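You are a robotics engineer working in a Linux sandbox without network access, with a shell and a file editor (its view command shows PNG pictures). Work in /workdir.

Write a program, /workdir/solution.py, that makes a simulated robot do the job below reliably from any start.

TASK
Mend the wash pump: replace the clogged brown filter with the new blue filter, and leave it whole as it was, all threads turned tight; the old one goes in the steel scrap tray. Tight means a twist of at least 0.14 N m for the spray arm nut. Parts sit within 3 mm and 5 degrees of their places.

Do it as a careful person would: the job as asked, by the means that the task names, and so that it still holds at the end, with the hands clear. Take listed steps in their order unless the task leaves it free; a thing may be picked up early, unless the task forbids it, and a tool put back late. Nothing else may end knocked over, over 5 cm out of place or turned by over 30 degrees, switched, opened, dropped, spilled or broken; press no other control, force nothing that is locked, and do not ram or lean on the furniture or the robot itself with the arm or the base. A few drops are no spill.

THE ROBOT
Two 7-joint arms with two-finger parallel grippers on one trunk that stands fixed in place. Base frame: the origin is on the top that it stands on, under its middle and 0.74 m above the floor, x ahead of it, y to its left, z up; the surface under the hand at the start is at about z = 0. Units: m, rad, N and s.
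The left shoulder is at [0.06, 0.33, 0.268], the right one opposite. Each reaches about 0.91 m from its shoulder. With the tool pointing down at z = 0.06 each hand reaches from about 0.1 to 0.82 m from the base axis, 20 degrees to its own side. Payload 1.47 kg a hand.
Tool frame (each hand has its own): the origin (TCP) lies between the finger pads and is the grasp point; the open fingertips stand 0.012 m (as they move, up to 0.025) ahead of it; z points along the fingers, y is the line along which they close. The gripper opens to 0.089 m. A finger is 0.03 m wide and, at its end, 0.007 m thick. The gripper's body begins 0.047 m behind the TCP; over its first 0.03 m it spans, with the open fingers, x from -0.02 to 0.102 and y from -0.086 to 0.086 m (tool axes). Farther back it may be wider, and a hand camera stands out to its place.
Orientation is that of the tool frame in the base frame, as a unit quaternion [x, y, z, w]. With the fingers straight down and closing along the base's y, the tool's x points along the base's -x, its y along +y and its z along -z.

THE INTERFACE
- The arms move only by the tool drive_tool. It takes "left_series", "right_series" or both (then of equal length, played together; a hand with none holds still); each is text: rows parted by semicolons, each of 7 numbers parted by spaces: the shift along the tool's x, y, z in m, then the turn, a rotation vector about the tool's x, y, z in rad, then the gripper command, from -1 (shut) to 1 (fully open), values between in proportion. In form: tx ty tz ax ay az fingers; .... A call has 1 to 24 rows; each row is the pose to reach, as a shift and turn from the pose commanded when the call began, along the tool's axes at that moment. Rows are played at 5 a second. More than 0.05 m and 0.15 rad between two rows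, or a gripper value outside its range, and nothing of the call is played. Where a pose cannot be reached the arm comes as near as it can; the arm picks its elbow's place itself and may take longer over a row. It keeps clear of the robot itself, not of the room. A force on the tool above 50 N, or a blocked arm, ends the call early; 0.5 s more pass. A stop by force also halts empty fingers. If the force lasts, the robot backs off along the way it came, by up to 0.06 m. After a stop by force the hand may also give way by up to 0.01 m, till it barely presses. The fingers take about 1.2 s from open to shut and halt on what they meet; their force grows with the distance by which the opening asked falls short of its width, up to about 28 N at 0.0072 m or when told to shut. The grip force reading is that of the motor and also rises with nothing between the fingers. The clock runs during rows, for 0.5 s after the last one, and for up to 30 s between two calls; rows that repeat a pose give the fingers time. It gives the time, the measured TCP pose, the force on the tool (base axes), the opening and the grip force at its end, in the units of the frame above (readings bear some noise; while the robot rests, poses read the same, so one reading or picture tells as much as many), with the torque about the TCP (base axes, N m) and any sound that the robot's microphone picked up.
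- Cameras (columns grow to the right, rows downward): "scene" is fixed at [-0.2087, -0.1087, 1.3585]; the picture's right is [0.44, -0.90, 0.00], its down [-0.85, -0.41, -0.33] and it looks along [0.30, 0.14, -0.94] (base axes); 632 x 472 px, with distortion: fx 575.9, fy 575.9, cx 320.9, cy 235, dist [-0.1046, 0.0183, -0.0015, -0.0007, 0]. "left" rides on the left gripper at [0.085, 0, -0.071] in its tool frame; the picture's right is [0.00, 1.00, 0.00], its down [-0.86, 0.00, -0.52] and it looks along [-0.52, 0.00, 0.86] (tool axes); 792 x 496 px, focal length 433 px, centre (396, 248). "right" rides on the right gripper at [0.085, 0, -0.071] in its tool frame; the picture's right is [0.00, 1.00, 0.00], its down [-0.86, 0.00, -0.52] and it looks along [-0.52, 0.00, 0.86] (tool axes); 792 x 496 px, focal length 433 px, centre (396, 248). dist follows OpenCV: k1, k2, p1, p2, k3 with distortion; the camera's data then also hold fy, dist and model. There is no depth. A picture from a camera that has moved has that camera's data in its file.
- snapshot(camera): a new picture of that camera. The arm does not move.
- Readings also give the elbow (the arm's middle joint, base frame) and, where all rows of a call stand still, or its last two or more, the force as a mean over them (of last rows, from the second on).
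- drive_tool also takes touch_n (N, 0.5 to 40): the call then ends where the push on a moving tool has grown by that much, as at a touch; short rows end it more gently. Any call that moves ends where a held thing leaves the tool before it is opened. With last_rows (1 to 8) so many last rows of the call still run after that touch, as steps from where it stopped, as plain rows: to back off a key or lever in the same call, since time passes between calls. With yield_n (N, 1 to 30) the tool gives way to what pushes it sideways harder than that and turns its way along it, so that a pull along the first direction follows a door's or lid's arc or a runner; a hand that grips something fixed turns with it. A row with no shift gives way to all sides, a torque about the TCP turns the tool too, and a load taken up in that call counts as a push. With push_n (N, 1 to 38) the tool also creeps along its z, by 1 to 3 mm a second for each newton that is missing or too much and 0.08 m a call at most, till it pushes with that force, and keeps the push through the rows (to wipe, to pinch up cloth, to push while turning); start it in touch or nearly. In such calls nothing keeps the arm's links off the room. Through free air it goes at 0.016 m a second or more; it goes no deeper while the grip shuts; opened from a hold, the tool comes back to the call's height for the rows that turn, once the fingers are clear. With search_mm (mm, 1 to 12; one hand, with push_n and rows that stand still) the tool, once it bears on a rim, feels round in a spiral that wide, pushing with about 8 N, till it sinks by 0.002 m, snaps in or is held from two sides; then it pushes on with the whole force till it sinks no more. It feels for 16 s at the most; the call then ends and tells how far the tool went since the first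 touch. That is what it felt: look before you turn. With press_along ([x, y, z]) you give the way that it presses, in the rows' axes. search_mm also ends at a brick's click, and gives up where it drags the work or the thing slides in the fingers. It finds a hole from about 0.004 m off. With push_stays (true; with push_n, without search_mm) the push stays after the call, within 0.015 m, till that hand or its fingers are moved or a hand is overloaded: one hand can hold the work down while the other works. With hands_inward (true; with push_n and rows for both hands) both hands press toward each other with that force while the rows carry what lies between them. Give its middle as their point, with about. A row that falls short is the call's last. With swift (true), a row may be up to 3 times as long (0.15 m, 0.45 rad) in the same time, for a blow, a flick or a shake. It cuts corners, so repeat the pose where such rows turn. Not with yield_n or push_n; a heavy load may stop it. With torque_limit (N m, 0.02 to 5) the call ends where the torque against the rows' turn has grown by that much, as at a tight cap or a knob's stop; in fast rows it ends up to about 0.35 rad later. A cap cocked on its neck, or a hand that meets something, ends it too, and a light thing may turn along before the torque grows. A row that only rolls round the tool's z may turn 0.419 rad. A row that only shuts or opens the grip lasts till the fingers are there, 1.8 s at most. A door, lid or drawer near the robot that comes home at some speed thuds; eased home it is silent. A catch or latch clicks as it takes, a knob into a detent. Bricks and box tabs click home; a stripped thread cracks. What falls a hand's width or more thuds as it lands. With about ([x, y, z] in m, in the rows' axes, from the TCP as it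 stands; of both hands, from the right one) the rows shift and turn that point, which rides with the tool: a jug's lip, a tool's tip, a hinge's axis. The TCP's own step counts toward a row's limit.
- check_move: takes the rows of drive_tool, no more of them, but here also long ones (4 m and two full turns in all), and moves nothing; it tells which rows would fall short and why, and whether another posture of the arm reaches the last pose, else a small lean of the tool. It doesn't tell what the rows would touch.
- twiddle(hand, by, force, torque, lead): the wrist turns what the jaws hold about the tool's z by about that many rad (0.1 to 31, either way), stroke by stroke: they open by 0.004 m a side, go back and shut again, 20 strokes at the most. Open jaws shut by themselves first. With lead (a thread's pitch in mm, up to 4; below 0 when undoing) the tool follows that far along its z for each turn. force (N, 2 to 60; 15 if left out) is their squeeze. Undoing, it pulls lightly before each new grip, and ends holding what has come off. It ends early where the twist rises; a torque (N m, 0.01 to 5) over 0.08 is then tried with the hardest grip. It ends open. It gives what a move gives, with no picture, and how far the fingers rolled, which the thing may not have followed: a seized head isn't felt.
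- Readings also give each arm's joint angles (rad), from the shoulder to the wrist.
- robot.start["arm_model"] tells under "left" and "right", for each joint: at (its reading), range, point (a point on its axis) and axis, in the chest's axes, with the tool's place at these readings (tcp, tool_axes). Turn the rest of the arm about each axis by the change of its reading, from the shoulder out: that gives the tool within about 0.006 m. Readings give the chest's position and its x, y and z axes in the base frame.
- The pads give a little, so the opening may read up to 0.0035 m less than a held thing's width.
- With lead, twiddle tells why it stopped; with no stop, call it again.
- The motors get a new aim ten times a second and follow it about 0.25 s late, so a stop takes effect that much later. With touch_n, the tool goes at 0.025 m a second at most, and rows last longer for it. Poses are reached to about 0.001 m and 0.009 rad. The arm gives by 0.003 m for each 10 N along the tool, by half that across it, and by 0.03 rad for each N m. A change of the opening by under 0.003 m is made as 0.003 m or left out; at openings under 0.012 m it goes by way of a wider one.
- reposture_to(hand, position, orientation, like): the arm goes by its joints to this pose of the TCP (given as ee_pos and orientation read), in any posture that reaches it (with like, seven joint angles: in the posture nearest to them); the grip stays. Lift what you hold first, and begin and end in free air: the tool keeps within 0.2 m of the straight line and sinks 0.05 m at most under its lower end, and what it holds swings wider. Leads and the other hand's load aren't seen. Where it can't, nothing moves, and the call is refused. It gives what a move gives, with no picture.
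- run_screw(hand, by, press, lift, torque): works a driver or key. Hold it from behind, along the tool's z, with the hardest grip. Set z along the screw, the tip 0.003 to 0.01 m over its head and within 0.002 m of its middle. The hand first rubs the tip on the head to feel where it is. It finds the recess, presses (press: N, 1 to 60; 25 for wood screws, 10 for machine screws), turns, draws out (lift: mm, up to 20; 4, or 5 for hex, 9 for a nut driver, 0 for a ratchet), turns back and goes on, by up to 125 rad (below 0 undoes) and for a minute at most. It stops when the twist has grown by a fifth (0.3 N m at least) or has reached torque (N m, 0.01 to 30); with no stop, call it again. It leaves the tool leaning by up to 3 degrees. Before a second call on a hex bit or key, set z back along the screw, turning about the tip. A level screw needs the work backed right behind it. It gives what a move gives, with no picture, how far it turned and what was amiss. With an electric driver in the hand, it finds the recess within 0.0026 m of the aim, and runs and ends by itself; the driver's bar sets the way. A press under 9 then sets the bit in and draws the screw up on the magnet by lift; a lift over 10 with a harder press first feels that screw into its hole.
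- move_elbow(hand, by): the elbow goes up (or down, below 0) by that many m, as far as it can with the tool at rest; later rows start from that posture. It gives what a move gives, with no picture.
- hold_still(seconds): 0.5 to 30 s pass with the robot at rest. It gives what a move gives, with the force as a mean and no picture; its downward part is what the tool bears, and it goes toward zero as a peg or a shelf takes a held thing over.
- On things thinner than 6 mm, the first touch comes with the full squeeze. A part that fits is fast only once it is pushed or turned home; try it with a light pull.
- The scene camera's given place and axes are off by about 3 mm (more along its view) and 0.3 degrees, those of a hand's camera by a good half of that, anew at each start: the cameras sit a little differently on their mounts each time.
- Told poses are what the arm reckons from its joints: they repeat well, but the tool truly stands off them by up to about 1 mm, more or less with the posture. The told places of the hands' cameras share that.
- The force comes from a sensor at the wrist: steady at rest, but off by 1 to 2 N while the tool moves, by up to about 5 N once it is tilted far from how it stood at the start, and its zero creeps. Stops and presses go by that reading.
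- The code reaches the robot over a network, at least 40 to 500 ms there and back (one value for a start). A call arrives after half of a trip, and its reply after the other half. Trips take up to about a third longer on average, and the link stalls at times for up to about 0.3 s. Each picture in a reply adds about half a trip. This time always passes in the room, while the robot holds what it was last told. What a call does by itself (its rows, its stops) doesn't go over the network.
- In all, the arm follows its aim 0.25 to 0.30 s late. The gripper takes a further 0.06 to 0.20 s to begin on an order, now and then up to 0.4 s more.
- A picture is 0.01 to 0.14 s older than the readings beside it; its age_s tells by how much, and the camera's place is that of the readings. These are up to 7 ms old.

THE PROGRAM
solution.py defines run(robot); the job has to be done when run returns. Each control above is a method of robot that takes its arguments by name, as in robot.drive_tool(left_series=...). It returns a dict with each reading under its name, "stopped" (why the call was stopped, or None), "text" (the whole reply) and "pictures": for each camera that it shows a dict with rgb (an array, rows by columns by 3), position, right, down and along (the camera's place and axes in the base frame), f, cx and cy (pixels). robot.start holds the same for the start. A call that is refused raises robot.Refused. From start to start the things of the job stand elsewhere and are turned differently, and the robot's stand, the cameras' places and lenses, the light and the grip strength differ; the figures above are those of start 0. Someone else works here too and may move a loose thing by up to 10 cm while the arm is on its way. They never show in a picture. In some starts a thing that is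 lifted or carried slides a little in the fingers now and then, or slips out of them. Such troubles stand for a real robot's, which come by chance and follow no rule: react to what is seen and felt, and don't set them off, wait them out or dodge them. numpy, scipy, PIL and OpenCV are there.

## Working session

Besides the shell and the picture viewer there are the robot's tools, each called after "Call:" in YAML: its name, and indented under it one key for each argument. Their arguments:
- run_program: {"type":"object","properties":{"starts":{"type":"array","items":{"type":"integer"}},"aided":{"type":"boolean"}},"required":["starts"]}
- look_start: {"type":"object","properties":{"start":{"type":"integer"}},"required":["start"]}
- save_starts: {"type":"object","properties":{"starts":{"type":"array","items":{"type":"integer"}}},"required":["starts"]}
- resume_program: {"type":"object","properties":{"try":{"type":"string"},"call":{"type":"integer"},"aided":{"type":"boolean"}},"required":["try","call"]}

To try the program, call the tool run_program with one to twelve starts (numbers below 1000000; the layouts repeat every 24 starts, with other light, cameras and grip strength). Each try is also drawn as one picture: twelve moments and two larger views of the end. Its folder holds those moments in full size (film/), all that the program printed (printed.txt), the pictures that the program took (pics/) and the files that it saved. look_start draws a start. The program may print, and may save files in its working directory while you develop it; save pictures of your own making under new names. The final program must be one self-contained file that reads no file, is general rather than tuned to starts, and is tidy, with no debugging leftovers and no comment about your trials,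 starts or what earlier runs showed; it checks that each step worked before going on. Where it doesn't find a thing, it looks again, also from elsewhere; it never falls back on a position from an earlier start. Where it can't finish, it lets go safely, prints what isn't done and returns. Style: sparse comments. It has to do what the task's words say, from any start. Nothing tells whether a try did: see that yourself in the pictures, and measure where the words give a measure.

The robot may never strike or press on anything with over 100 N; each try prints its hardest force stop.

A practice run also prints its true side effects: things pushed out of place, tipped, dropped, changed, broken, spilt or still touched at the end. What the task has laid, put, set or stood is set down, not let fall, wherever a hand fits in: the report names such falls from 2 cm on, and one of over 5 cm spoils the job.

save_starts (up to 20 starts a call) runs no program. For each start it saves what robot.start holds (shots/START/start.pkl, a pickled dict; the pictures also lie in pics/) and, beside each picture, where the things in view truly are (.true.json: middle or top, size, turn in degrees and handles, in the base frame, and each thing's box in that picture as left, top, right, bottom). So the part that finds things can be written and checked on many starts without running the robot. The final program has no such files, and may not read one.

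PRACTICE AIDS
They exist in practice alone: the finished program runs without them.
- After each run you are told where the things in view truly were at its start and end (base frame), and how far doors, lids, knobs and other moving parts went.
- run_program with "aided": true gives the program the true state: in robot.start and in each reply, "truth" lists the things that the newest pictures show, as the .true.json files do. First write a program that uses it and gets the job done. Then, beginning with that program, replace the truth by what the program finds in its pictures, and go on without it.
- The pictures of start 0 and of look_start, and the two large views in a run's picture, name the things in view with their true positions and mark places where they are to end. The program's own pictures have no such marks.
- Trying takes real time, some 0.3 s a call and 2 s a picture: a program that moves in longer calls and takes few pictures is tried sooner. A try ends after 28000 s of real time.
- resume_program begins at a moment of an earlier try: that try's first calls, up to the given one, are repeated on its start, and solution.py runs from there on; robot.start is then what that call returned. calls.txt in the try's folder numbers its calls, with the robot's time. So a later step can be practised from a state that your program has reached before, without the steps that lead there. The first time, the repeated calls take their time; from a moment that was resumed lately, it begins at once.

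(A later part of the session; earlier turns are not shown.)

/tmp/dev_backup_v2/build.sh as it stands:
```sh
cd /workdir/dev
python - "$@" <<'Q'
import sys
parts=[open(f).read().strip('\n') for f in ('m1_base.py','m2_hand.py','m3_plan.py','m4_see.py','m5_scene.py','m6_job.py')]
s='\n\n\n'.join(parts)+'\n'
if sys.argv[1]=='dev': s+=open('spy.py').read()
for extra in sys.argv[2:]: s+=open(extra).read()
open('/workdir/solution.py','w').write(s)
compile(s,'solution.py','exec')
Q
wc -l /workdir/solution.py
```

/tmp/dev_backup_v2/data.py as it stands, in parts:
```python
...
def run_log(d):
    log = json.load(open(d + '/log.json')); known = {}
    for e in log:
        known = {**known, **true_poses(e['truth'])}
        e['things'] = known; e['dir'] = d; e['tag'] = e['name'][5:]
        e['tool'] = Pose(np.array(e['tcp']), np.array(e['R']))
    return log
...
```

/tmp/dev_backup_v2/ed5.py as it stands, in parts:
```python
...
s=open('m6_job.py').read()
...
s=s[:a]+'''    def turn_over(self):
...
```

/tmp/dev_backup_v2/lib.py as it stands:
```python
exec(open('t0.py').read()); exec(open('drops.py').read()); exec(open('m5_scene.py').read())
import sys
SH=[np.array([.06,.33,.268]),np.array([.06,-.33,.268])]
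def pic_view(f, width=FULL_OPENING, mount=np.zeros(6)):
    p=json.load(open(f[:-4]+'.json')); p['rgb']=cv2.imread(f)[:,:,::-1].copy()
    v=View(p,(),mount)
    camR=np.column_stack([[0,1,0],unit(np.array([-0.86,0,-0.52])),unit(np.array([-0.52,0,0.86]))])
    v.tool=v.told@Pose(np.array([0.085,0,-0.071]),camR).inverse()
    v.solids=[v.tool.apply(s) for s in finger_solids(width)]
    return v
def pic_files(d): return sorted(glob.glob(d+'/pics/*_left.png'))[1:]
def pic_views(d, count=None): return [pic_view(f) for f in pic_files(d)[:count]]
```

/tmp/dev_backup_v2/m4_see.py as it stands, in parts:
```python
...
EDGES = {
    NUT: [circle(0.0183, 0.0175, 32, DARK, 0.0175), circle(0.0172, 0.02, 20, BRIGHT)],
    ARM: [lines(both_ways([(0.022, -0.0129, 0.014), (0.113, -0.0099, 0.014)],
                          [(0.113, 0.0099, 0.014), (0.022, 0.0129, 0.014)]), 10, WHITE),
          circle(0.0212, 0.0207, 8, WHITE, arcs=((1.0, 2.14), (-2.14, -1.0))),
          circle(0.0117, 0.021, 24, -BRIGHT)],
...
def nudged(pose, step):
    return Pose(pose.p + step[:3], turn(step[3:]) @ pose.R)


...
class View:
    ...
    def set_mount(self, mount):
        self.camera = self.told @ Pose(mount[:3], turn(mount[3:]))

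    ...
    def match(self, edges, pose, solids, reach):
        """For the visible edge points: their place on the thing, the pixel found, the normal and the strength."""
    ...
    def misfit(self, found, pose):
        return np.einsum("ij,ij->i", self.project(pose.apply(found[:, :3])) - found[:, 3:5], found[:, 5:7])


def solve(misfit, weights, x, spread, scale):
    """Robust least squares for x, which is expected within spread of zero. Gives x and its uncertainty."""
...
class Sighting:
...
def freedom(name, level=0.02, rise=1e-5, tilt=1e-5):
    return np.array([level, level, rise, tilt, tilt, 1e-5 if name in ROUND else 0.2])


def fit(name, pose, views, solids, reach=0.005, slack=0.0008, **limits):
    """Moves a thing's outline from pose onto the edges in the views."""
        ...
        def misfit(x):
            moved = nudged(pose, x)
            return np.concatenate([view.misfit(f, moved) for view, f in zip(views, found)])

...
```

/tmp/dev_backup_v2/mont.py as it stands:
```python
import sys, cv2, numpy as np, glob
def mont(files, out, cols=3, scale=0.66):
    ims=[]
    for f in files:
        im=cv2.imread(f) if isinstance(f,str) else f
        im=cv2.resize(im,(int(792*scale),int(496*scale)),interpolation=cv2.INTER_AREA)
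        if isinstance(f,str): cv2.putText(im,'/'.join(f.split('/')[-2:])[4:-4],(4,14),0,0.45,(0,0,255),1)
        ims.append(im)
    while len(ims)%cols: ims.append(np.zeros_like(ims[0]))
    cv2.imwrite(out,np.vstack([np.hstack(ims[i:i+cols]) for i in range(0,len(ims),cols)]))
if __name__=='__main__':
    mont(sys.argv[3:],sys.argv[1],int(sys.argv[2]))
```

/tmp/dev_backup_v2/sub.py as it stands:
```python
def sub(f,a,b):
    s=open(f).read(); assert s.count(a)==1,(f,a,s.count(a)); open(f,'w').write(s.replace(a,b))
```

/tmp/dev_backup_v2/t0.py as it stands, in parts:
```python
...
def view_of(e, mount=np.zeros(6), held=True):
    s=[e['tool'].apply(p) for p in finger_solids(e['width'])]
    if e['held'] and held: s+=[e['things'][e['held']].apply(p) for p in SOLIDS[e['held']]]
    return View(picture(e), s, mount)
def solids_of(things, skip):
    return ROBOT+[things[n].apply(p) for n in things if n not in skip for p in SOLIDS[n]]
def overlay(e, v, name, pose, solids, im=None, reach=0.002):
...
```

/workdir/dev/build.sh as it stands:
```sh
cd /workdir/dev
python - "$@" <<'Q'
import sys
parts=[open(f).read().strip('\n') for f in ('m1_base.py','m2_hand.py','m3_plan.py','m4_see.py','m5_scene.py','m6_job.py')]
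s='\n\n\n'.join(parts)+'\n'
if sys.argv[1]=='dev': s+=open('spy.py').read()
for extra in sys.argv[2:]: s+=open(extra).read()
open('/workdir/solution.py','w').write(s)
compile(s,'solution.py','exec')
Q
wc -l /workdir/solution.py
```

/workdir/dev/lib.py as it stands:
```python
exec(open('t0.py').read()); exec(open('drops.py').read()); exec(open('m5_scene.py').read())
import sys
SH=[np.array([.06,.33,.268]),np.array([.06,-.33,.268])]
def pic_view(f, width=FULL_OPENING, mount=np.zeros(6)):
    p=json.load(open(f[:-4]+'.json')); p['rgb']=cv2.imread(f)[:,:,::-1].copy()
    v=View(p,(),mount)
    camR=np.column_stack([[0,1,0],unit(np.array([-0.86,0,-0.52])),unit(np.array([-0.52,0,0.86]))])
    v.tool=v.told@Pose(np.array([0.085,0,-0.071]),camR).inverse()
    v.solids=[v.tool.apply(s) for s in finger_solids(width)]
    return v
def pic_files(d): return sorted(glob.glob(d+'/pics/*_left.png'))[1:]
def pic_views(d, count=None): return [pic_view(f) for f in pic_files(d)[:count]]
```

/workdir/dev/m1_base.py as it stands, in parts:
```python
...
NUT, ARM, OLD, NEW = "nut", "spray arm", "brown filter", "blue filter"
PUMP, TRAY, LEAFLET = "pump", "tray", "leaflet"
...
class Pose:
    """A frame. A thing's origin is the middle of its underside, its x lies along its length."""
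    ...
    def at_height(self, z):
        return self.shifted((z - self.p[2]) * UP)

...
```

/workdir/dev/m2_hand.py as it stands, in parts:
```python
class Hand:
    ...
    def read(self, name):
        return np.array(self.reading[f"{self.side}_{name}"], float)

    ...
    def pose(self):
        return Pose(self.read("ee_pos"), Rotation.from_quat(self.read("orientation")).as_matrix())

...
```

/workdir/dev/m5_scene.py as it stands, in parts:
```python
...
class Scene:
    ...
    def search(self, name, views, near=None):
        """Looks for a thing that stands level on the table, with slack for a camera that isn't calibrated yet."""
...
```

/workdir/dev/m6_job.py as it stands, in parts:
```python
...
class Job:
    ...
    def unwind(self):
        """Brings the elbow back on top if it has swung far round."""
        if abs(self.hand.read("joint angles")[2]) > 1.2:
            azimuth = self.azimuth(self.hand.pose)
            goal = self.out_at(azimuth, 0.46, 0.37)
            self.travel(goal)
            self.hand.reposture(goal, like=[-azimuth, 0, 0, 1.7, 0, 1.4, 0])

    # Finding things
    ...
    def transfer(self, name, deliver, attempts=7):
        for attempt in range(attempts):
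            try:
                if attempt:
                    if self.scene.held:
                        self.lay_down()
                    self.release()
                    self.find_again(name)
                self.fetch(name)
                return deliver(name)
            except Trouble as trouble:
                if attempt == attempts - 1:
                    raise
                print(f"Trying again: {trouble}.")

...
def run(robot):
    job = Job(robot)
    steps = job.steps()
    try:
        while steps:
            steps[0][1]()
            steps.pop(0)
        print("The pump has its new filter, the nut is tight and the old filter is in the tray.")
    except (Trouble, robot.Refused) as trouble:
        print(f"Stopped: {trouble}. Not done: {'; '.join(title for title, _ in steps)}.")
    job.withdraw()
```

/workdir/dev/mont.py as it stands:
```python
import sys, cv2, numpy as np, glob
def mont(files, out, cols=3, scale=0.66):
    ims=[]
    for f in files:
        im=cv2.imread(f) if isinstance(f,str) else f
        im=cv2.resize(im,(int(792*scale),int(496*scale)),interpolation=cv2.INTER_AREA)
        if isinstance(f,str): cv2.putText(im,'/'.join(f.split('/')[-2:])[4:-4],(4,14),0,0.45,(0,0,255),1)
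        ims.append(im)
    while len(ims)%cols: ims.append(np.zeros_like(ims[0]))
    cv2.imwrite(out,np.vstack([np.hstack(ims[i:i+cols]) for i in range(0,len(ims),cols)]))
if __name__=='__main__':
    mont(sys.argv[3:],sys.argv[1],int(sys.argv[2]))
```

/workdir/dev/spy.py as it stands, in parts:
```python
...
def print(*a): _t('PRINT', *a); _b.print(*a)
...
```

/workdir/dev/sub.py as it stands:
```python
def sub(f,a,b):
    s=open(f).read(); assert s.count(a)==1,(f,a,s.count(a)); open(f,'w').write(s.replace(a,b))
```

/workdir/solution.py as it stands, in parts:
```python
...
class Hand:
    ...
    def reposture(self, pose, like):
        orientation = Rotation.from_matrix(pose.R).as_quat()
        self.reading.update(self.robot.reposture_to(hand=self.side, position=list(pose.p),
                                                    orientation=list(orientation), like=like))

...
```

View /workdir/runs/033_start126/film.png

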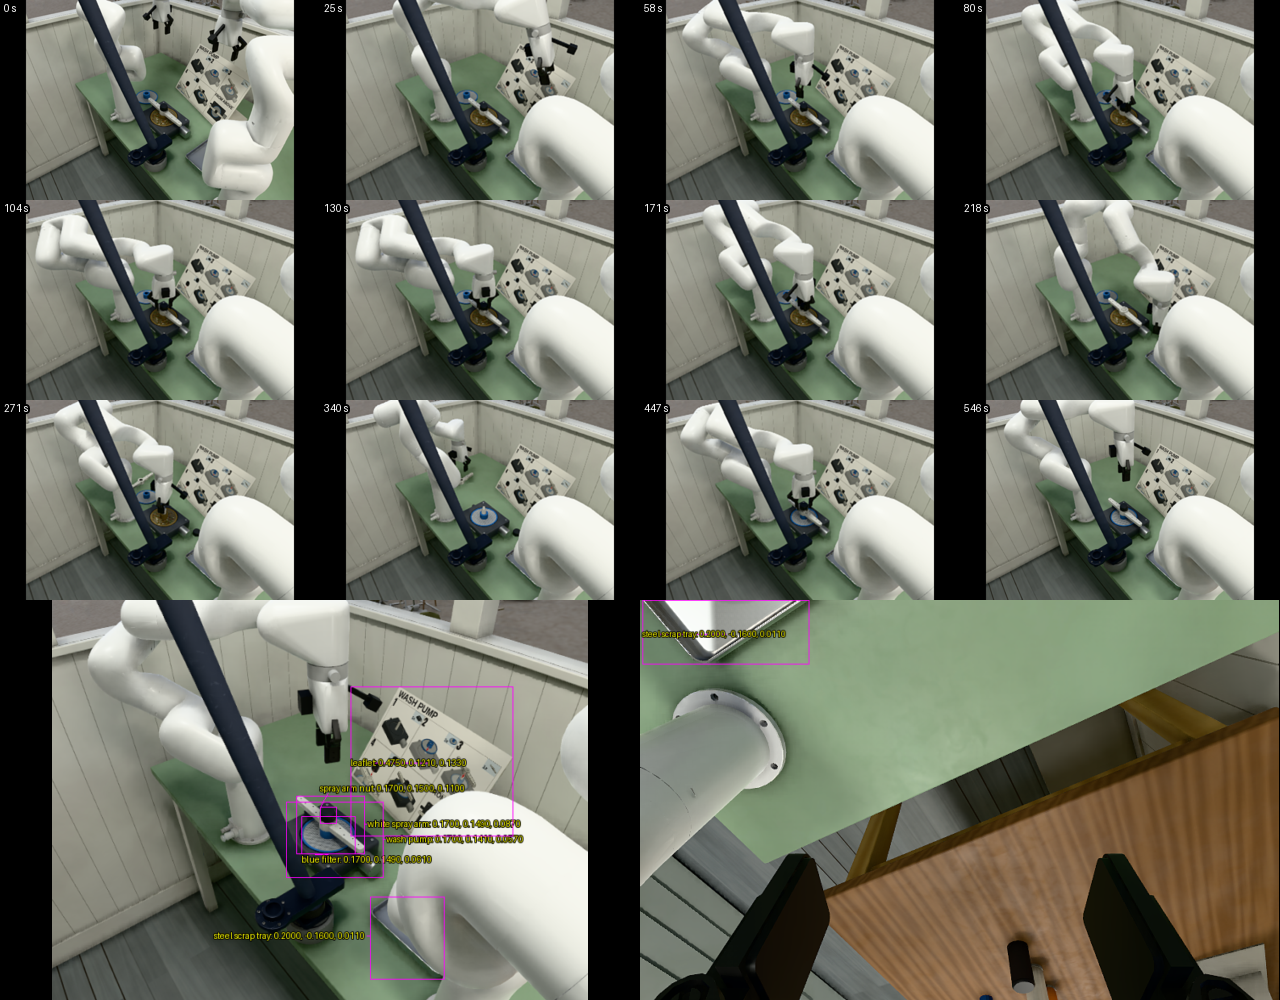

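```bash
cd /workdir/dev; f=$(for s in 126 131 133; do ls ../runs/033_start$s/d*inspect*.jpg; done); python mont.py /tmp/mi.png 3 $f; for s in 118 119 124 125 126 127 128 129 130 131 132 133; do echo "$s $(grep ' tight ' ../runs/033_start$s/trace.txt | grep -v 'PRINT\|turn' | cut -c13-) lowers: $(grep ' lower ' ../runs/033_start$s/trace.txt | sed 's/.*lower //; s/ \[.*//' | tr '\n' ';')"; done; echo; grep -h " NO " ../runs/03[03]_start*/trace.txt | cut -c13- | grep -v "sup 0.[01]"
```

```text
118 tight True [-0.02  0.04  0.25] lowers: nut -2.7;spray arm 0.5;brown filter 0.2;blue filter 0.8;spray arm 0.6;nut 1.3;
119 tight True [0.01 0.01 0.25] lowers: nut 1.2;spray arm 0.4;brown filter 0.1;blue filter 0.7;spray arm 21.0;spray arm 0.3;nut 0.6;
124 tight True [ 0.03 -0.08  0.5 ] lowers: nut 1.8;spray arm 0.7;brown filter 0.5;blue filter 0.5;spray arm 20.5;spray arm 0.8;nut 0.8;
125 tight True [ 0.11 -0.06  0.25] lowers: nut -1.3;spray arm 0.2;brown filter 0.3;blue filter 0.7;spray arm 21.3;spray arm 0.8;nut 1.4;
126 tight True [0.01 0.04 0.24] lowers: nut 1.1;spray arm 0.6;brown filter 0.7;blue filter 0.7;spray arm 1.3;nut 1.7;
127 tight True [-0.16  0.17  0.26] lowers: nut 1.3;spray arm 0.9;brown filter 0.4;blue filter 1.6;spray arm 0.6;nut 1.0;
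128 tight True [-0.02 -0.03  0.41] lowers: nut 2.0;spray arm 0.4;brown filter 0.5;blue filter 1.2;spray arm 0.5;nut 1.1;
129 tight True [ 0.08 -0.01  0.25] lowers: nut -0.2;spray arm 0.8;brown filter 0.8;blue filter 1.1;spray arm 0.5;nut 1.3;
130 tight True [0.   0.08 0.36] lowers: nut -0.6;spray arm 0.4;brown filter 0.3;blue filter 0.8;spray arm 0.2;nut 1.6;
131 tight True [-0.09 -0.07  0.24] lowers: nut 0.3;spray arm 0.9;brown filter 0.5;blue filter 0.6;spray arm 2.0;nut 1.6;
132 tight True [ 0.04 -0.11  0.25] lowers: nut 1.0;spray arm 1.1;brown filter 0.8;blue filter 1.4;spray arm 1.1;nut 1.3;
133 tight True [-0.05  0.04  0.25] lowers: nut 0.2;spray arm 1.3;brown filter 0.8;blue filter 1.3;spray arm 0.8;nut 2.0;

    NO  pump sup 0.39 seen 1.33 doubt 0.37 [0.1649 0.1507 0.    ]
    NO  spray arm sup 0.22 seen 0.93 doubt 0.34 [0.3684 0.3322 0.    ]
```

View /tmp/mi.png

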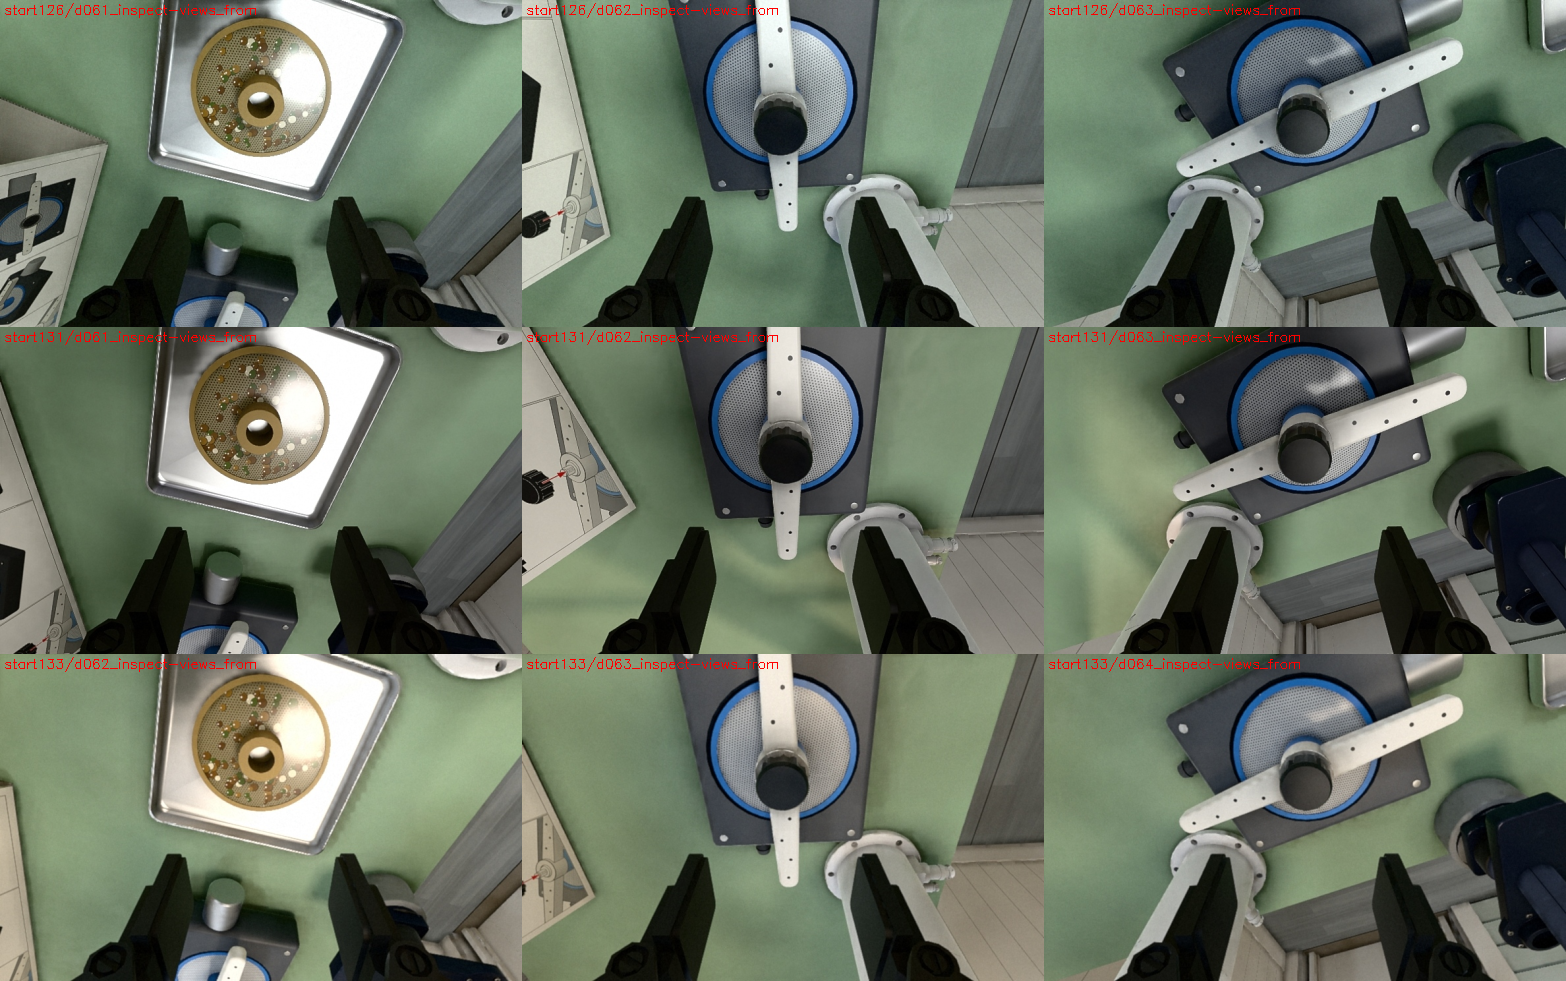

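```bash
cd /workdir/runs; for d in 03[03]_start*; do grep " yes " $d/trace.txt | sed "s/^/$d /"; done | python3 -c "
import sys,re,collections
D=collections.defaultdict(list)
for l in sys.stdin:
    m=re.search(r'^(\S+)\s+(\d+).*yes (.*) sup (\S+) seen (\S+) doubt (\S+)',l)
    D[m[3]].append((float(m[4]),float(m[5]),float(m[6]),m[1][-3:],int(m[2])))
for n,v in D.items():
    print(n,len(v),'low sup',[(a,d,e) for a,b,c,d,e in sorted(v)[:6]],'low seen',sorted(b for a,b,*_ in v)[:5],'doubt',max(c for a,b,c,*_ in v))
"; grep -B3 -A3 "NO  spray arm sup 0.22" 03[03]_start*/trace.txt | cut -c1-150
```

```text
leaflet 72 low sup [(0.56, '102', 15), (0.57, '132', 15), (0.58, '118', 13), (0.58, '118', 13), (0.6, '131', 27), (0.61, '131', 15)] low seen [1.79, 1.82, 1.83, 2.09, 2.1] doubt 0.22
pump 911 low sup [(0.52, '102', 376), (0.52, '132', 50), (0.53, '102', 352), (0.53, '102', 344), (0.53, '102', 360), (0.53, '132', 68)] low seen [0.23, 0.24, 0.24, 0.24, 0.25] doubt 0.3
tray 72 low sup [(0.86, '118', 160), (0.88, '126', 165), (0.88, '131', 159), (0.88, '125', 158), (0.89, '124', 161), (0.89, '124', 164)] low seen [0.5, 0.52, 0.52, 0.52, 0.53] doubt 0.24
blue filter 177 low sup [(0.55, '132', 215), (0.6, '102', 178), (0.6, '102', 205), (0.63, '102', 239), (0.64, '132', 363), (0.68, '129', 353)] low seen [0.8, 0.81, 0.81, 0.81, 0.82] doubt 0.23
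nut 96 low sup [(0.54, '124', 223), (0.55, '127', 246), (0.55, '131', 221), (0.56, '116', 345), (0.57, '133', 233), (0.58, '128', 226)] low seen [1.0, 1.0, 1.0, 1.0, 1.0] doubt 0.17
spray arm 205 low sup [(0.78, '132', 234), (0.8, '132', 239), (0.83, '132', 133), (0.84, '128', 204), (0.85, '119', 223), (0.85, '123', 214)] low seen [0.54, 0.68, 0.68, 0.68, 0.68] doubt 0.41
brown filter 120 low sup [(0.58, '132', 147), (0.6, '102', 150), (0.61, '133', 154), (0.63, '132', 157), (0.63, '127', 151), (0.65, '102', 146)] low seen [0.71, 0.71, 0.71, 0.71, 0.71] doubt 0.19
033_start127/trace.txt- 198  307.3 look d041_fetch-take-approach-still_there
033_start127/trace.txt- 198  307.3     yes spray arm sup 0.95 seen 0.90 doubt 0.17 [0.3705 0.3286 0.    ]
033_start127/trace.txt- 200  308.8 look d042_fetch-take-approach-still_there
033_start127/trace.txt: 200  308.8     NO  spray arm sup 0.22 seen 0.93 doubt 0.34 [0.3684 0.3322 0.    ]
033_start127/trace.txt- 204  314.4 look d043_fetch-take-approach-still_there-find_again-views_from
033_start127/trace.txt- 207  318.5 look d044_fetch-take-approach-still_there-find_again-views_from
033_start127/trace.txt- 207  318.5 suspects 10s 
```

```bash
cd /workdir/dev; cat > t28.py <<'E'
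exec(open('lib.py').read()); from mont import mont
np.set_printoptions(precision=2)
ims=[]
for d,call in (('030_start102',376),('033_start132',50),('033_start132',215),('030_start124',223)):
    tr=[l for l in open(f'../runs/{d}/trace.txt') if l.split()[0]==str(call)]
    print(''.join(tr), [l for l in open(f'../runs/{d}/trace.txt') if 'mount' in l])
    nm=[l.split()[3] for l in tr if ' look ' in l][0]
    e=[x for x in run_log(f'../runs/{d}') if x['name']==nm][0]
    things={n:Pose(np.array(p),np.array(R)) for n,(p,R) in e['believed'].items()}
    v=view_of(e,np.array(e['mount']),held=False)
    n={215:NEW,223:NUT}.get(call,PUMP)
    if call==215: things[NEW]=things[PUMP].at_height(.046)
    sol=solids_of(things,[n]); s=fit(n,things[n],[v],sol)
    f=v.match(EDGES[n],s.pose,sol,0.0016); r=v.misfit(f,s.pose)
    print(n,s.support,'mean strength',f[:,7].mean(),'inlier',np.mean(abs(r)<3))
    ims.append(overlay(e,v,n,s.pose,sol))
mont(ims,'/tmp/o.png',2,1.0)
E
python t28.py
```

```text
 376  572.2 look d083_screw_on-regrip
 376  572.2     yes pump sup 0.52 seen 0.51 doubt 0.18 [0.168  0.1497 0.    ]
 ['  27   42.0 mount [-1.9 -0.1  4.1 -0.  -1.3  0. ]\n', ' 388  589.6 turn 4.2 0.1 [-0.7  0.3  0.7] [-0.01  0.03 -0.1 ] stopped in row 7 (left hand): the torque grew by the amount asked; the\n']
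pump 0.5735389695575763 mean strength 0.703246199460474 inlier 0.7758620689655172
  50   84.9 look d012_fetch-take-unscrew-regrip
  50   84.9     yes pump sup 0.52 seen 0.65 doubt 0.13 [0.17   0.1483 0.    ]
 ['  27   47.9 mount [ 0.6 -1.4  0.7  1.4  0.6  0.1]\n', ' 337  516.6 turn 4.19 0.1 [ 3.6 -3.6 -1.4] [-0.03 -0.14 -0.1 ] stopped in row 7 (left hand): the torque grew by the amount asked; the\n']
pump 0.565124873647098 mean strength 0.7567652792597016 inlier 0.8194444444444444
 215  340.9 look d046_fetch-take-approach-still_there
 215  340.9     yes blue filter sup 0.55 seen 0.87 doubt 0.09 [0.2161 0.3883 0.    ]
 ['  27   47.9 mount [ 0.6 -1.4  0.7  1.4  0.6  0.1]\n', ' 337  516.6 turn 4.19 0.1 [ 3.6 -3.6 -1.4] [-0.03 -0.14 -0.1 ] stopped in row 7 (left hand): the torque grew by the amount asked; the\n']
blue filter 0.0 mean strength nan inlier nan
 223  296.5 look d049_fetch-take-approach-still_there
 223  296.5     yes nut sup 0.54 seen 1.00 doubt 0.15 [0.3276 0.0209 0.    ]
 ['  26   42.6 mount [-1.  -0.5  1.5  0.  -0.1  0.3]\n', ' 300  405.4 turn 4.19 0.1 [ 0.6 -1.1  0. ] [ 0.04 -0.07 -0.15] stopped in row 7 (left hand): the torque grew by the amount asked; the\n']
nut 0.5404961153312966 mean strength 0.6780414601676484 inlier 0.7884615384615384/workdir/dev/t28.py:15: RuntimeWarning: Mean of empty slice.
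  print(n,s.support,'mean strength',f[:,7].mean(),'inlier',np.mean(abs(r)<3))
numpy/_core/_methods.py:144: RuntimeWarning: invalid value encountered in scalar divide
  ret = ret.dtype.type(ret / rcount)
numpy/_core/fromnumeric.py:3860: RuntimeWarning: Mean of empty slice.
  return _methods._mean(a, axis=axis, dtype=dtype,
```

View /tmp/o.png

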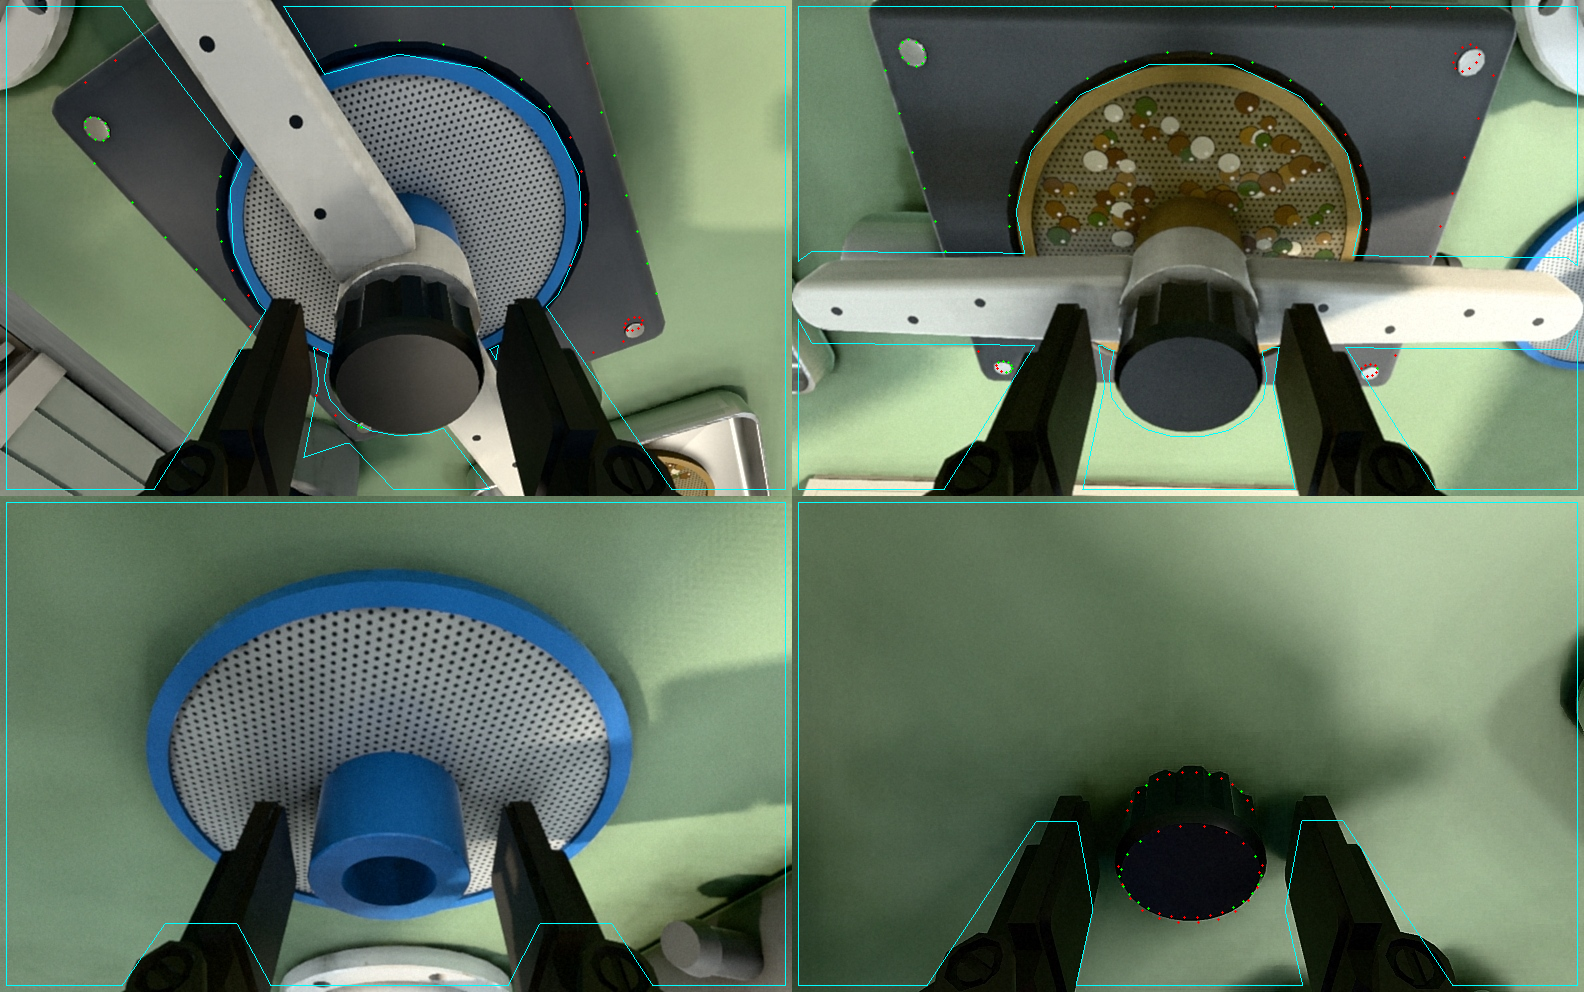

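```bash
cd /workdir/dev; cat > t29.py <<'E'
exec(open('lib.py').read())
np.set_printoptions(precision=1)
def calib(things, names, views, solids_without, prior, rounds, div=16):
    spread = np.r_[prior, np.ravel([freedom(name) for name in names])]
    x = np.zeros(len(spread))
    def posed(x):
        for view in views: view.set_mount(x[:6])
        return {name: nudged(things[name], step) for name, step in zip(names, x[6:].reshape(-1, 6))}
    def misfit(x):
        poses = posed(x)
        return np.concatenate([view.misfit(f, poses[name]) for name, view, f in found])
    for reach, scale in rounds:
        found = [(name, view, view.match(EDGES[name], pose, solids_without(name), reach)) for name, pose in posed(x).items() for view in views]
        x, _ = solve(misfit, np.concatenate([f[:, 7] for *_, f in found]) / div, x, spread, scale)
    return x[:6], posed(x)
OLDP=np.r_[[0.002]*3,[0.004]*3]; OLDR=((0.006, 12), (0.003, 4), (0.0015, 1.5))
CFG={'old':(OLDP,OLDR),
     'wide':(np.r_[0.002,0.002,0.005,[0.004]*3],((0.008,16),(0.006, 12),(0.004,8), (0.003, 4), (0.002,2.5),(0.0015, 1.5)))}
if __name__=='__main__':
  for d in sorted(glob.glob('../runs/03[03]_start*')):
    L=run_log(d); E=[e for e in L if 'study_pump' in e['name']][:4]
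    things={n:Pose(np.array(p),np.array(R)) for n,(p,R) in E[0]['believed'].items()}
    V=[view_of(e,held=False) for e in E]
    R=[e for e in L if 'unscrew-regrip' in e['name']][:2]
    line=d[-3:]
    for k,(p,r) in CFG.items():
        m,P=calib(things,[PUMP,NUT],V,lambda n:solids_of(things,[n]),p,r)
        s=fit(PUMP,P[PUMP],V,solids_of(things,[PUMP]))
        th={n:Pose(np.array(p),np.array(R_)) for n,(p,R_) in R[0]['believed'].items()}
        s2=fit(PUMP,s.pose,[view_of(R[1],m,held=False)],solids_of(th,[PUMP]))
        line+=f' | {k} {m*1000} sup {s.support:.2f} close {s2.support:.2f} {(s.pose.p[:2]-[.17,.15])*1000} {(s2.pose.p[:2]-[.17,.15])*1000}'
    print(line,flush=True)
E
python t29.py
```

```text
102 | old [-1.9 -0.1  4.1 -0.  -1.4 -0.1] sup 0.93 close 0.65 [-1.7 -0.7] [-1.7  0. ] | wide [-1.9 -0.1  4.3  0.3 -1.5 -0.1] sup 0.93 close 0.77 [-1.6 -0.7] [-1.7 -0.5]
114 | old [-0.5  1.2  0.8 -0.6 -0.3 -0. ] sup 0.95 close 0.70 [-0.2  1.4] [-0.   1.3] | wide [-0.5  1.2  0.8 -0.5 -0.3 -0. ] sup 0.95 close 0.71 [-0.2  1.4] [0.  1.3]
115 | old [ 0.6  0.8 -1.3 -1.8  1.5  0.6] sup 0.95 close 0.87 [-0.4 -0.4] [-0.2 -0.6] | wide [ 0.6  0.8 -1.4 -1.8  1.4  0.6] sup 0.95 close 0.79 [-0.4 -0.4] [-0.3 -0.6]
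116 | old [-1.6 -0.5 -0.8  1.5  0.   0.7] sup 0.95 close 0.86 [0.6 0.6] [0.9 0.7] | wide [-1.6 -0.4 -0.9  1.5 -0.   0.7] sup 0.95 close 0.86 [0.6 0.6] [0.9 0.7]
117 | old [ 1.2  1.4 -0.6  0.3  0.2 -0.4] sup 0.95 close 0.60 [ 1.3 -1. ] [ 0.8 -1. ] | wide [ 1.3  1.4 -0.7  0.2  0.1 -0.4] sup 0.95 close 0.59 [ 1.3 -1. ] [ 0.8 -1.1]
118 | old [ 0.8  0.6  2.8 -1.3  0.3 -0.1] sup 0.94 close 0.90 [0.8 0.6] [1.  1.2] | wide [ 0.8  0.7  2.9 -1.1  0.3 -0.1] sup 0.95 close 0.94 [0.8 0.6] [1.1 1.2]
119 | old [ 0.1 -1.2 -0.9  1.4 -0.1 -0.1] sup 0.94 close 0.65 [-0.5 -0.1] [-0.1  0.2] | wide [ 0.1 -1.2 -0.9  1.4 -0.1 -0.1] sup 0.94 close 0.64 [-0.5 -0.1] [-0.1  0.2]
120 | old [-0.7  0.5 -2.7  1.5 -0.8 -0.2] sup 0.95 close 0.83 [-0.8 -0.5] [-0.6 -0.5] | wide [-0.7  0.5 -2.9  1.4 -0.8 -0.2] sup 0.95 close 0.76 [-0.8 -0.4] [-0.7 -0.5]
121 | old [-1.3  0.6 -5.  -0.5 -0.8  0. ] sup 0.95 close 0.70 [-0.5  0.9] [0.  1.5] | wide [-1.3  0.6 -5.3 -0.8 -0.9  0. ] sup 0.95 close 0.64 [-0.5  0.9] [-0.1  1.6]
122 | old [-0.2  0.1 -1.4  0.7  0.   0.1] sup 0.96 close 0.74 [ 1.3 -0.6] [ 1.9 -1.1] | wide [-0.2  0.1 -1.5  0.5  0.1  0.1] sup 0.96 close 0.66 [ 1.3 -0.6] [ 1.8 -1. ]
123 | old [-1.2  2.6 -5.3 -1.6 -0.8  0. ] sup 0.96 close 0.88 [0.9 0.9] [1.1 1. ] | wide [-1.3  2.6 -5.8 -1.7 -0.5  0.2] sup 0.95 close 0.60 [0.8 1. ] [0.8 0.9]
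124 | old [-1.  -0.5  1.4 -0.  -0.1  0.3] sup 0.94 close 0.66 [-0.7  0.2] [-0.5 -0.2] | wide [-1.  -0.4  1.5  0.1 -0.1  0.3] sup 0.94 close 0.66 [-0.7  0.2] [-0.5 -0.2]
118 | old [ 0.8  0.5  2.8 -1.6  0.5 -0.1] sup 0.95 close 0.64 [0.8 0.6] [1.  1.1] | wide [ 0.8  0.5  3.  -1.4  0.5 -0.1] sup 0.95 close 0.69 [0.8 0.6] [1.1 1. ]
119 | old [-0.  -1.3 -0.8  1.7  0.1  0. ] sup 0.94 close 0.83 [-0.5 -0.2] [-0.3 -0.2] | wide [-0.  -1.3 -0.9  1.7  0.1  0.1] sup 0.94 close 0.81 [-0.5 -0.2] [-0.3 -0.2]
124 | old [-0.9 -0.4  1.5  0.3 -0.5  0.2] sup 0.95 close 0.82 [-0.8  0.2] [-0.3  0.2] | wide [-0.9 -0.4  1.6  0.5 -0.4  0.2] sup 0.94 close 0.82 [-0.8  0.2] [-0.3  0.1]
125 | old [ 0.2  0.6 -1.4  0.2  0.6  0.3] sup 0.94 close 0.72 [0.8 0.2] [ 0.8 -0. ] | wide [ 0.2  0.6 -1.5  0.2  0.7  0.3] sup 0.94 close 0.71 [0.8 0.2] [ 0.7 -0.1]
126 | old [ 1.1  0.4 -0.8  1.4  0.9  0.1] sup 0.95 close 0.66 [-0.5 -0.4] [-0.4  0.3] | wide [ 1.1  0.4 -0.9  1.4  0.9  0.1] sup 0.95 close 0.66 [-0.5 -0.3] [-0.5  0.3]
127 | old [ 1.3  1.7 -4.7  0.5  0.7 -0.1] sup 0.95 close 0.68 [-0.3 -0.9] [ 0.3 -1. ] | wide [ 1.3  1.6 -5.1  0.2  0.7 -0.1] sup 0.94 close 0.62 [-0.3 -0.8] [ 0.1 -1.2]
128 | old [-1.   0.4 -1.7  0.3 -0.5  0.1] sup 0.95 close 0.65 [-0.5  0.3] [-0.3 -0.1] | wide [-0.9  0.4 -1.9  0.2 -0.5  0.1] sup 0.95 close 0.62 [-0.5  0.3] [-0.4 -0.1]
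129 | old [ 0.7 -0.8 -3.   1.1 -1.1 -0.9] sup 0.93 close 0.83 [0.5 0.8] [1.2 0.6] | wide [ 0.7 -0.8 -3.2  1.  -1.1 -0.9] sup 0.93 close 0.68 [0.5 0.8] [1.  0.4]
130 | old [-0.8 -0.4 -1.1  1.1 -1.  -0.3] sup 0.94 close 0.87 [ 0.9 -0.5] [ 1.1 -0.8] | wide [-0.8 -0.4 -1.2  1.1 -1.  -0.3] sup 0.94 close 0.84 [ 0.9 -0.5] [ 1.  -0.8]
131 | old [-0.3 -0.5  0.7  1.4  1.1  0.7] sup 0.94 close 0.67 [ 0.5 -0.3] [ 0.7 -0.6] | wide [-0.3 -0.5  0.7  1.5  1.1  0.7] sup 0.95 close 0.68 [ 0.5 -0.3] [ 0.7 -0.6]
132 | old [ 0.6 -1.4  0.7  1.1  0.5  0.1] sup 0.92 close 0.53 [-0.  -1.4] [ 0.  -1.8] | wide [ 0.6 -1.5  0.7  1.1  0.6  0.1] sup 0.91 close 0.53 [-0.  -1.4] [ 0.1 -1.7]
133 | old [ 0.1 -0.5 -2.9  2.6  0.1 -0. ] sup 0.94 close 0.59 [-0.5  1.1] [-0.3  1.7] | wide [ 0.1 -0.5 -3.1  2.6  0.  -0. ] sup 0.94 close 0.59 [-0.5  1.1] [-0.3  1.6]
```

```bash
cd /workdir/runs; python3 - <<'E'
import re,glob,collections
D=collections.defaultdict(list)
for f in sorted(glob.glob('03[03]_start*/trace.txt')+glob.glob('022_start*/trace.txt')):
    where=''
    for l in open(f):
        m=re.search(r'look d\d+_(\S+)',l)
        if m: where='-'.join(m[1].split('-')[-2:])
        m=re.search(r'(yes|NO ) (.*) sup (\S+) seen (\S+) doubt (\S+)',l)
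        if m and m[1]=='yes': D[m[2],where].append((float(m[3]),f[9:12]))
for k,v in sorted(D.items()): print(k,len(v),sorted(v)[:4])
E
```

```text
('blue filter', 'approach-still_there') 105 [(0.55, '132'), (0.6, '102'), (0.6, '102'), (0.63, '102')]
('blue filter', 'inspect-views_from') 32 [(0.64, '132'), (0.68, '129'), (0.71, '127'), (0.72, '133')]
('blue filter', 'seat') 32 [(0.86, '132'), (0.9, '41/'), (0.91, '127'), (0.91, '129')]
('blue filter', 'study_pump-views_from') 48 [(0.86, '102'), (0.87, '128'), (0.9, '128'), (0.92, '114')]
('blue filter', 'sweep-views_from') 8 [(0.81, '38/'), (0.85, '39/'), (0.89, '31/'), (0.93, '29/')]
('brown filter', 'approach-still_there') 96 [(0.58, '132'), (0.6, '102'), (0.61, '133'), (0.63, '127')]
('brown filter', 'inspect-views_from') 32 [(0.79, '127'), (0.8, '123'), (0.8, '129'), (0.8, '29/')]
('brown filter', 'scrap') 32 [(0.84, '127'), (0.84, '129'), (0.84, '29/'), (0.85, '123')]
('leaflet', 'study_pump-views_from') 24 [(0.6, '131'), (0.65, '116'), (0.65, '129'), (0.66, '114')]
('leaflet', 'sweep-views_from') 56 [(0.56, '102'), (0.57, '132'), (0.58, '118'), (0.58, '118')]
('nut', 'approach-still_there') 96 [(0.5, '31/'), (0.54, '124'), (0.55, '127'), (0.55, '131')]
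('nut', 'park') 32 [(0.65, '130'), (0.66, '29/'), (0.68, '118'), (0.71, '133')]
('pump', 'approach-still_there') 224 [(0.55, '102'), (0.57, '102'), (0.64, '117'), (0.66, '116')]
('pump', 'inspect-views_from') 32 [(0.91, '129'), (0.92, '132'), (0.93, '114'), (0.93, '116')]
('pump', 'screw_on-regrip') 288 [(0.52, '102'), (0.53, '102'), (0.53, '102'), (0.53, '102')]
('pump', 'seat') 64 [(0.77, '102'), (0.86, '118'), (0.86, '118'), (0.87, '132')]
('pump', 'study_pump-views_from') 160 [(0.84, '129'), (0.86, '127'), (0.86, '29/'), (0.87, '114')]
('pump', 'sweep-views_from') 55 [(0.54, '123'), (0.58, '132'), (0.59, '131'), (0.6, '119')]
('pump', 'thread_on-bring_over') 96 [(0.71, '131'), (0.72, '117'), (0.73, '127'), (0.75, '129')]
('pump', 'unscrew-regrip') 289 [(0.52, '132'), (0.53, '132'), (0.55, '132'), (0.58, '132')]
('spray arm', 'approach-still_there') 206 [(0.78, '132'), (0.8, '132'), (0.83, '132'), (0.84, '128')]
('spray arm', 'park') 32 [(0.88, '132'), (0.93, '102'), (0.93, '114'), (0.95, '115')]
('spray arm', 'seat') 32 [(0.85, '119'), (0.85, '123'), (0.85, '29/'), (0.86, '114')]
('tray', 'scrap-bring_over') 32 [(0.68, '42/'), (0.74, '38/'), (0.86, '118'), (0.87, '32/')]
('tray', 'study_pump-views_from') 48 [(0.94, '115'), (0.96, '102'), (0.96, '102'), (0.96, '114')]
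('tray', 'sweep-views_from') 8 [(0.89, '31/'), (0.93, '41/'), (0.93, '42/'), (0.94, '32/')]
```

```bash
cd /workdir/dev; cat > ed8.py <<'E'
from sub import sub
sub('m6_job.py','''            self.hand.reposture(goal, like=[-azimuth, 0, 0, 1.7, 0, 1.4, 0])
''','''            with suppress(self.robot.Refused):
                self.hand.reposture(goal, like=[-azimuth, 0, 0, 1.7, 0, 1.4, 0])
''')
sub('m6_job.py','''            except Trouble as trouble:
                if attempt''','''            except (Trouble, self.robot.Refused) as trouble:
                if attempt''')
sub('m6_job.py','''    except (Trouble, robot.Refused) as trouble:
        print(f"Stopped''','''    except Exception as trouble:
        print(f"Stopped''')
E
python ed8.py; bash build.sh final; cp ../solution.py keep/v3_final.py; cd ..; awk 'length>120' solution.py | wc -l; python -m pyflakes solution.py 2>&1 | head; python - <<'E'
import ast,re
s=open('/workdir/solution.py').read(); t=ast.parse(s)
names=set()
for n in ast.walk(t):
    if isinstance(n,(ast.FunctionDef,ast.ClassDef)): names.add(n.name)
    if isinstance(n,ast.Name) and isinstance(n.ctx,ast.Store): names.add(n.id)
    if isinstance(n,ast.Attribute) and isinstance(n.ctx,ast.Store): names.add(n.attr)
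print('used once:',[n for n in names if len(re.findall(r'\b'+n+r'\b',s))==1])
print('open/file/truth:',re.findall(r'.*\b(?:open\(|truth|imread|imwrite|pickle|json).*',s))
E
grep -n "#" solution.py; grep -c '"""' solution.py; grep -n "print(" solution.py
```

```text
1458 /workdir/solution.py
0
python3.13: No module named pyflakes
used once: ['run', '__matmul__']
open/file/truth: []
15:# On its side the spray arm has another outline and is gripped differently, so it goes by another name.
22:    width: float        # across the hub that is gripped
24:    radius: float       # greatest reach from the axis
25:    grip: float         # height of the grasp point over the underside
26:    seat: float = 0.0   # height of the underside on the pump
27:    blade: float = 0.0  # width across a blade
397:    drop: float = 0.0   # on the side that faces the camera, the outline lies this much lower
568:    support: float   # the share of the visible outline that shows an edge where it should
569:    seen: float      # visible outline, in whole outlines
570:    doubt: float     # uncertainty of the place, m
848:    tool: Pose       # in the part's frame
856:    STROKE = 2.1     # the wrist turns this far to either side of the radius
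857:    TIGHT = 0.24     # N m, well over what is asked and under what turns the pump on the table
867:        self.blocked = []   # tool poses that the fingers couldn't get down to
869:    # Moving about
928:    # Finding things
1019:    # Taking a part
1097:            # A part that is found again in the same place just shows badly from close by.
1128:    # Turning the spray arm over
1205:    # Setting a part down
1335:    # The nut
1390:    # The job
60
1405:                print(f"Trying again: {trouble}.")
1455:        print("The pump has its new filter, the nut is tight and the old filter is in the tray.")
1457:        print(f"Stopped: {trouble}. Not done: {'; '.join(title for title, _ in steps)}.")
```

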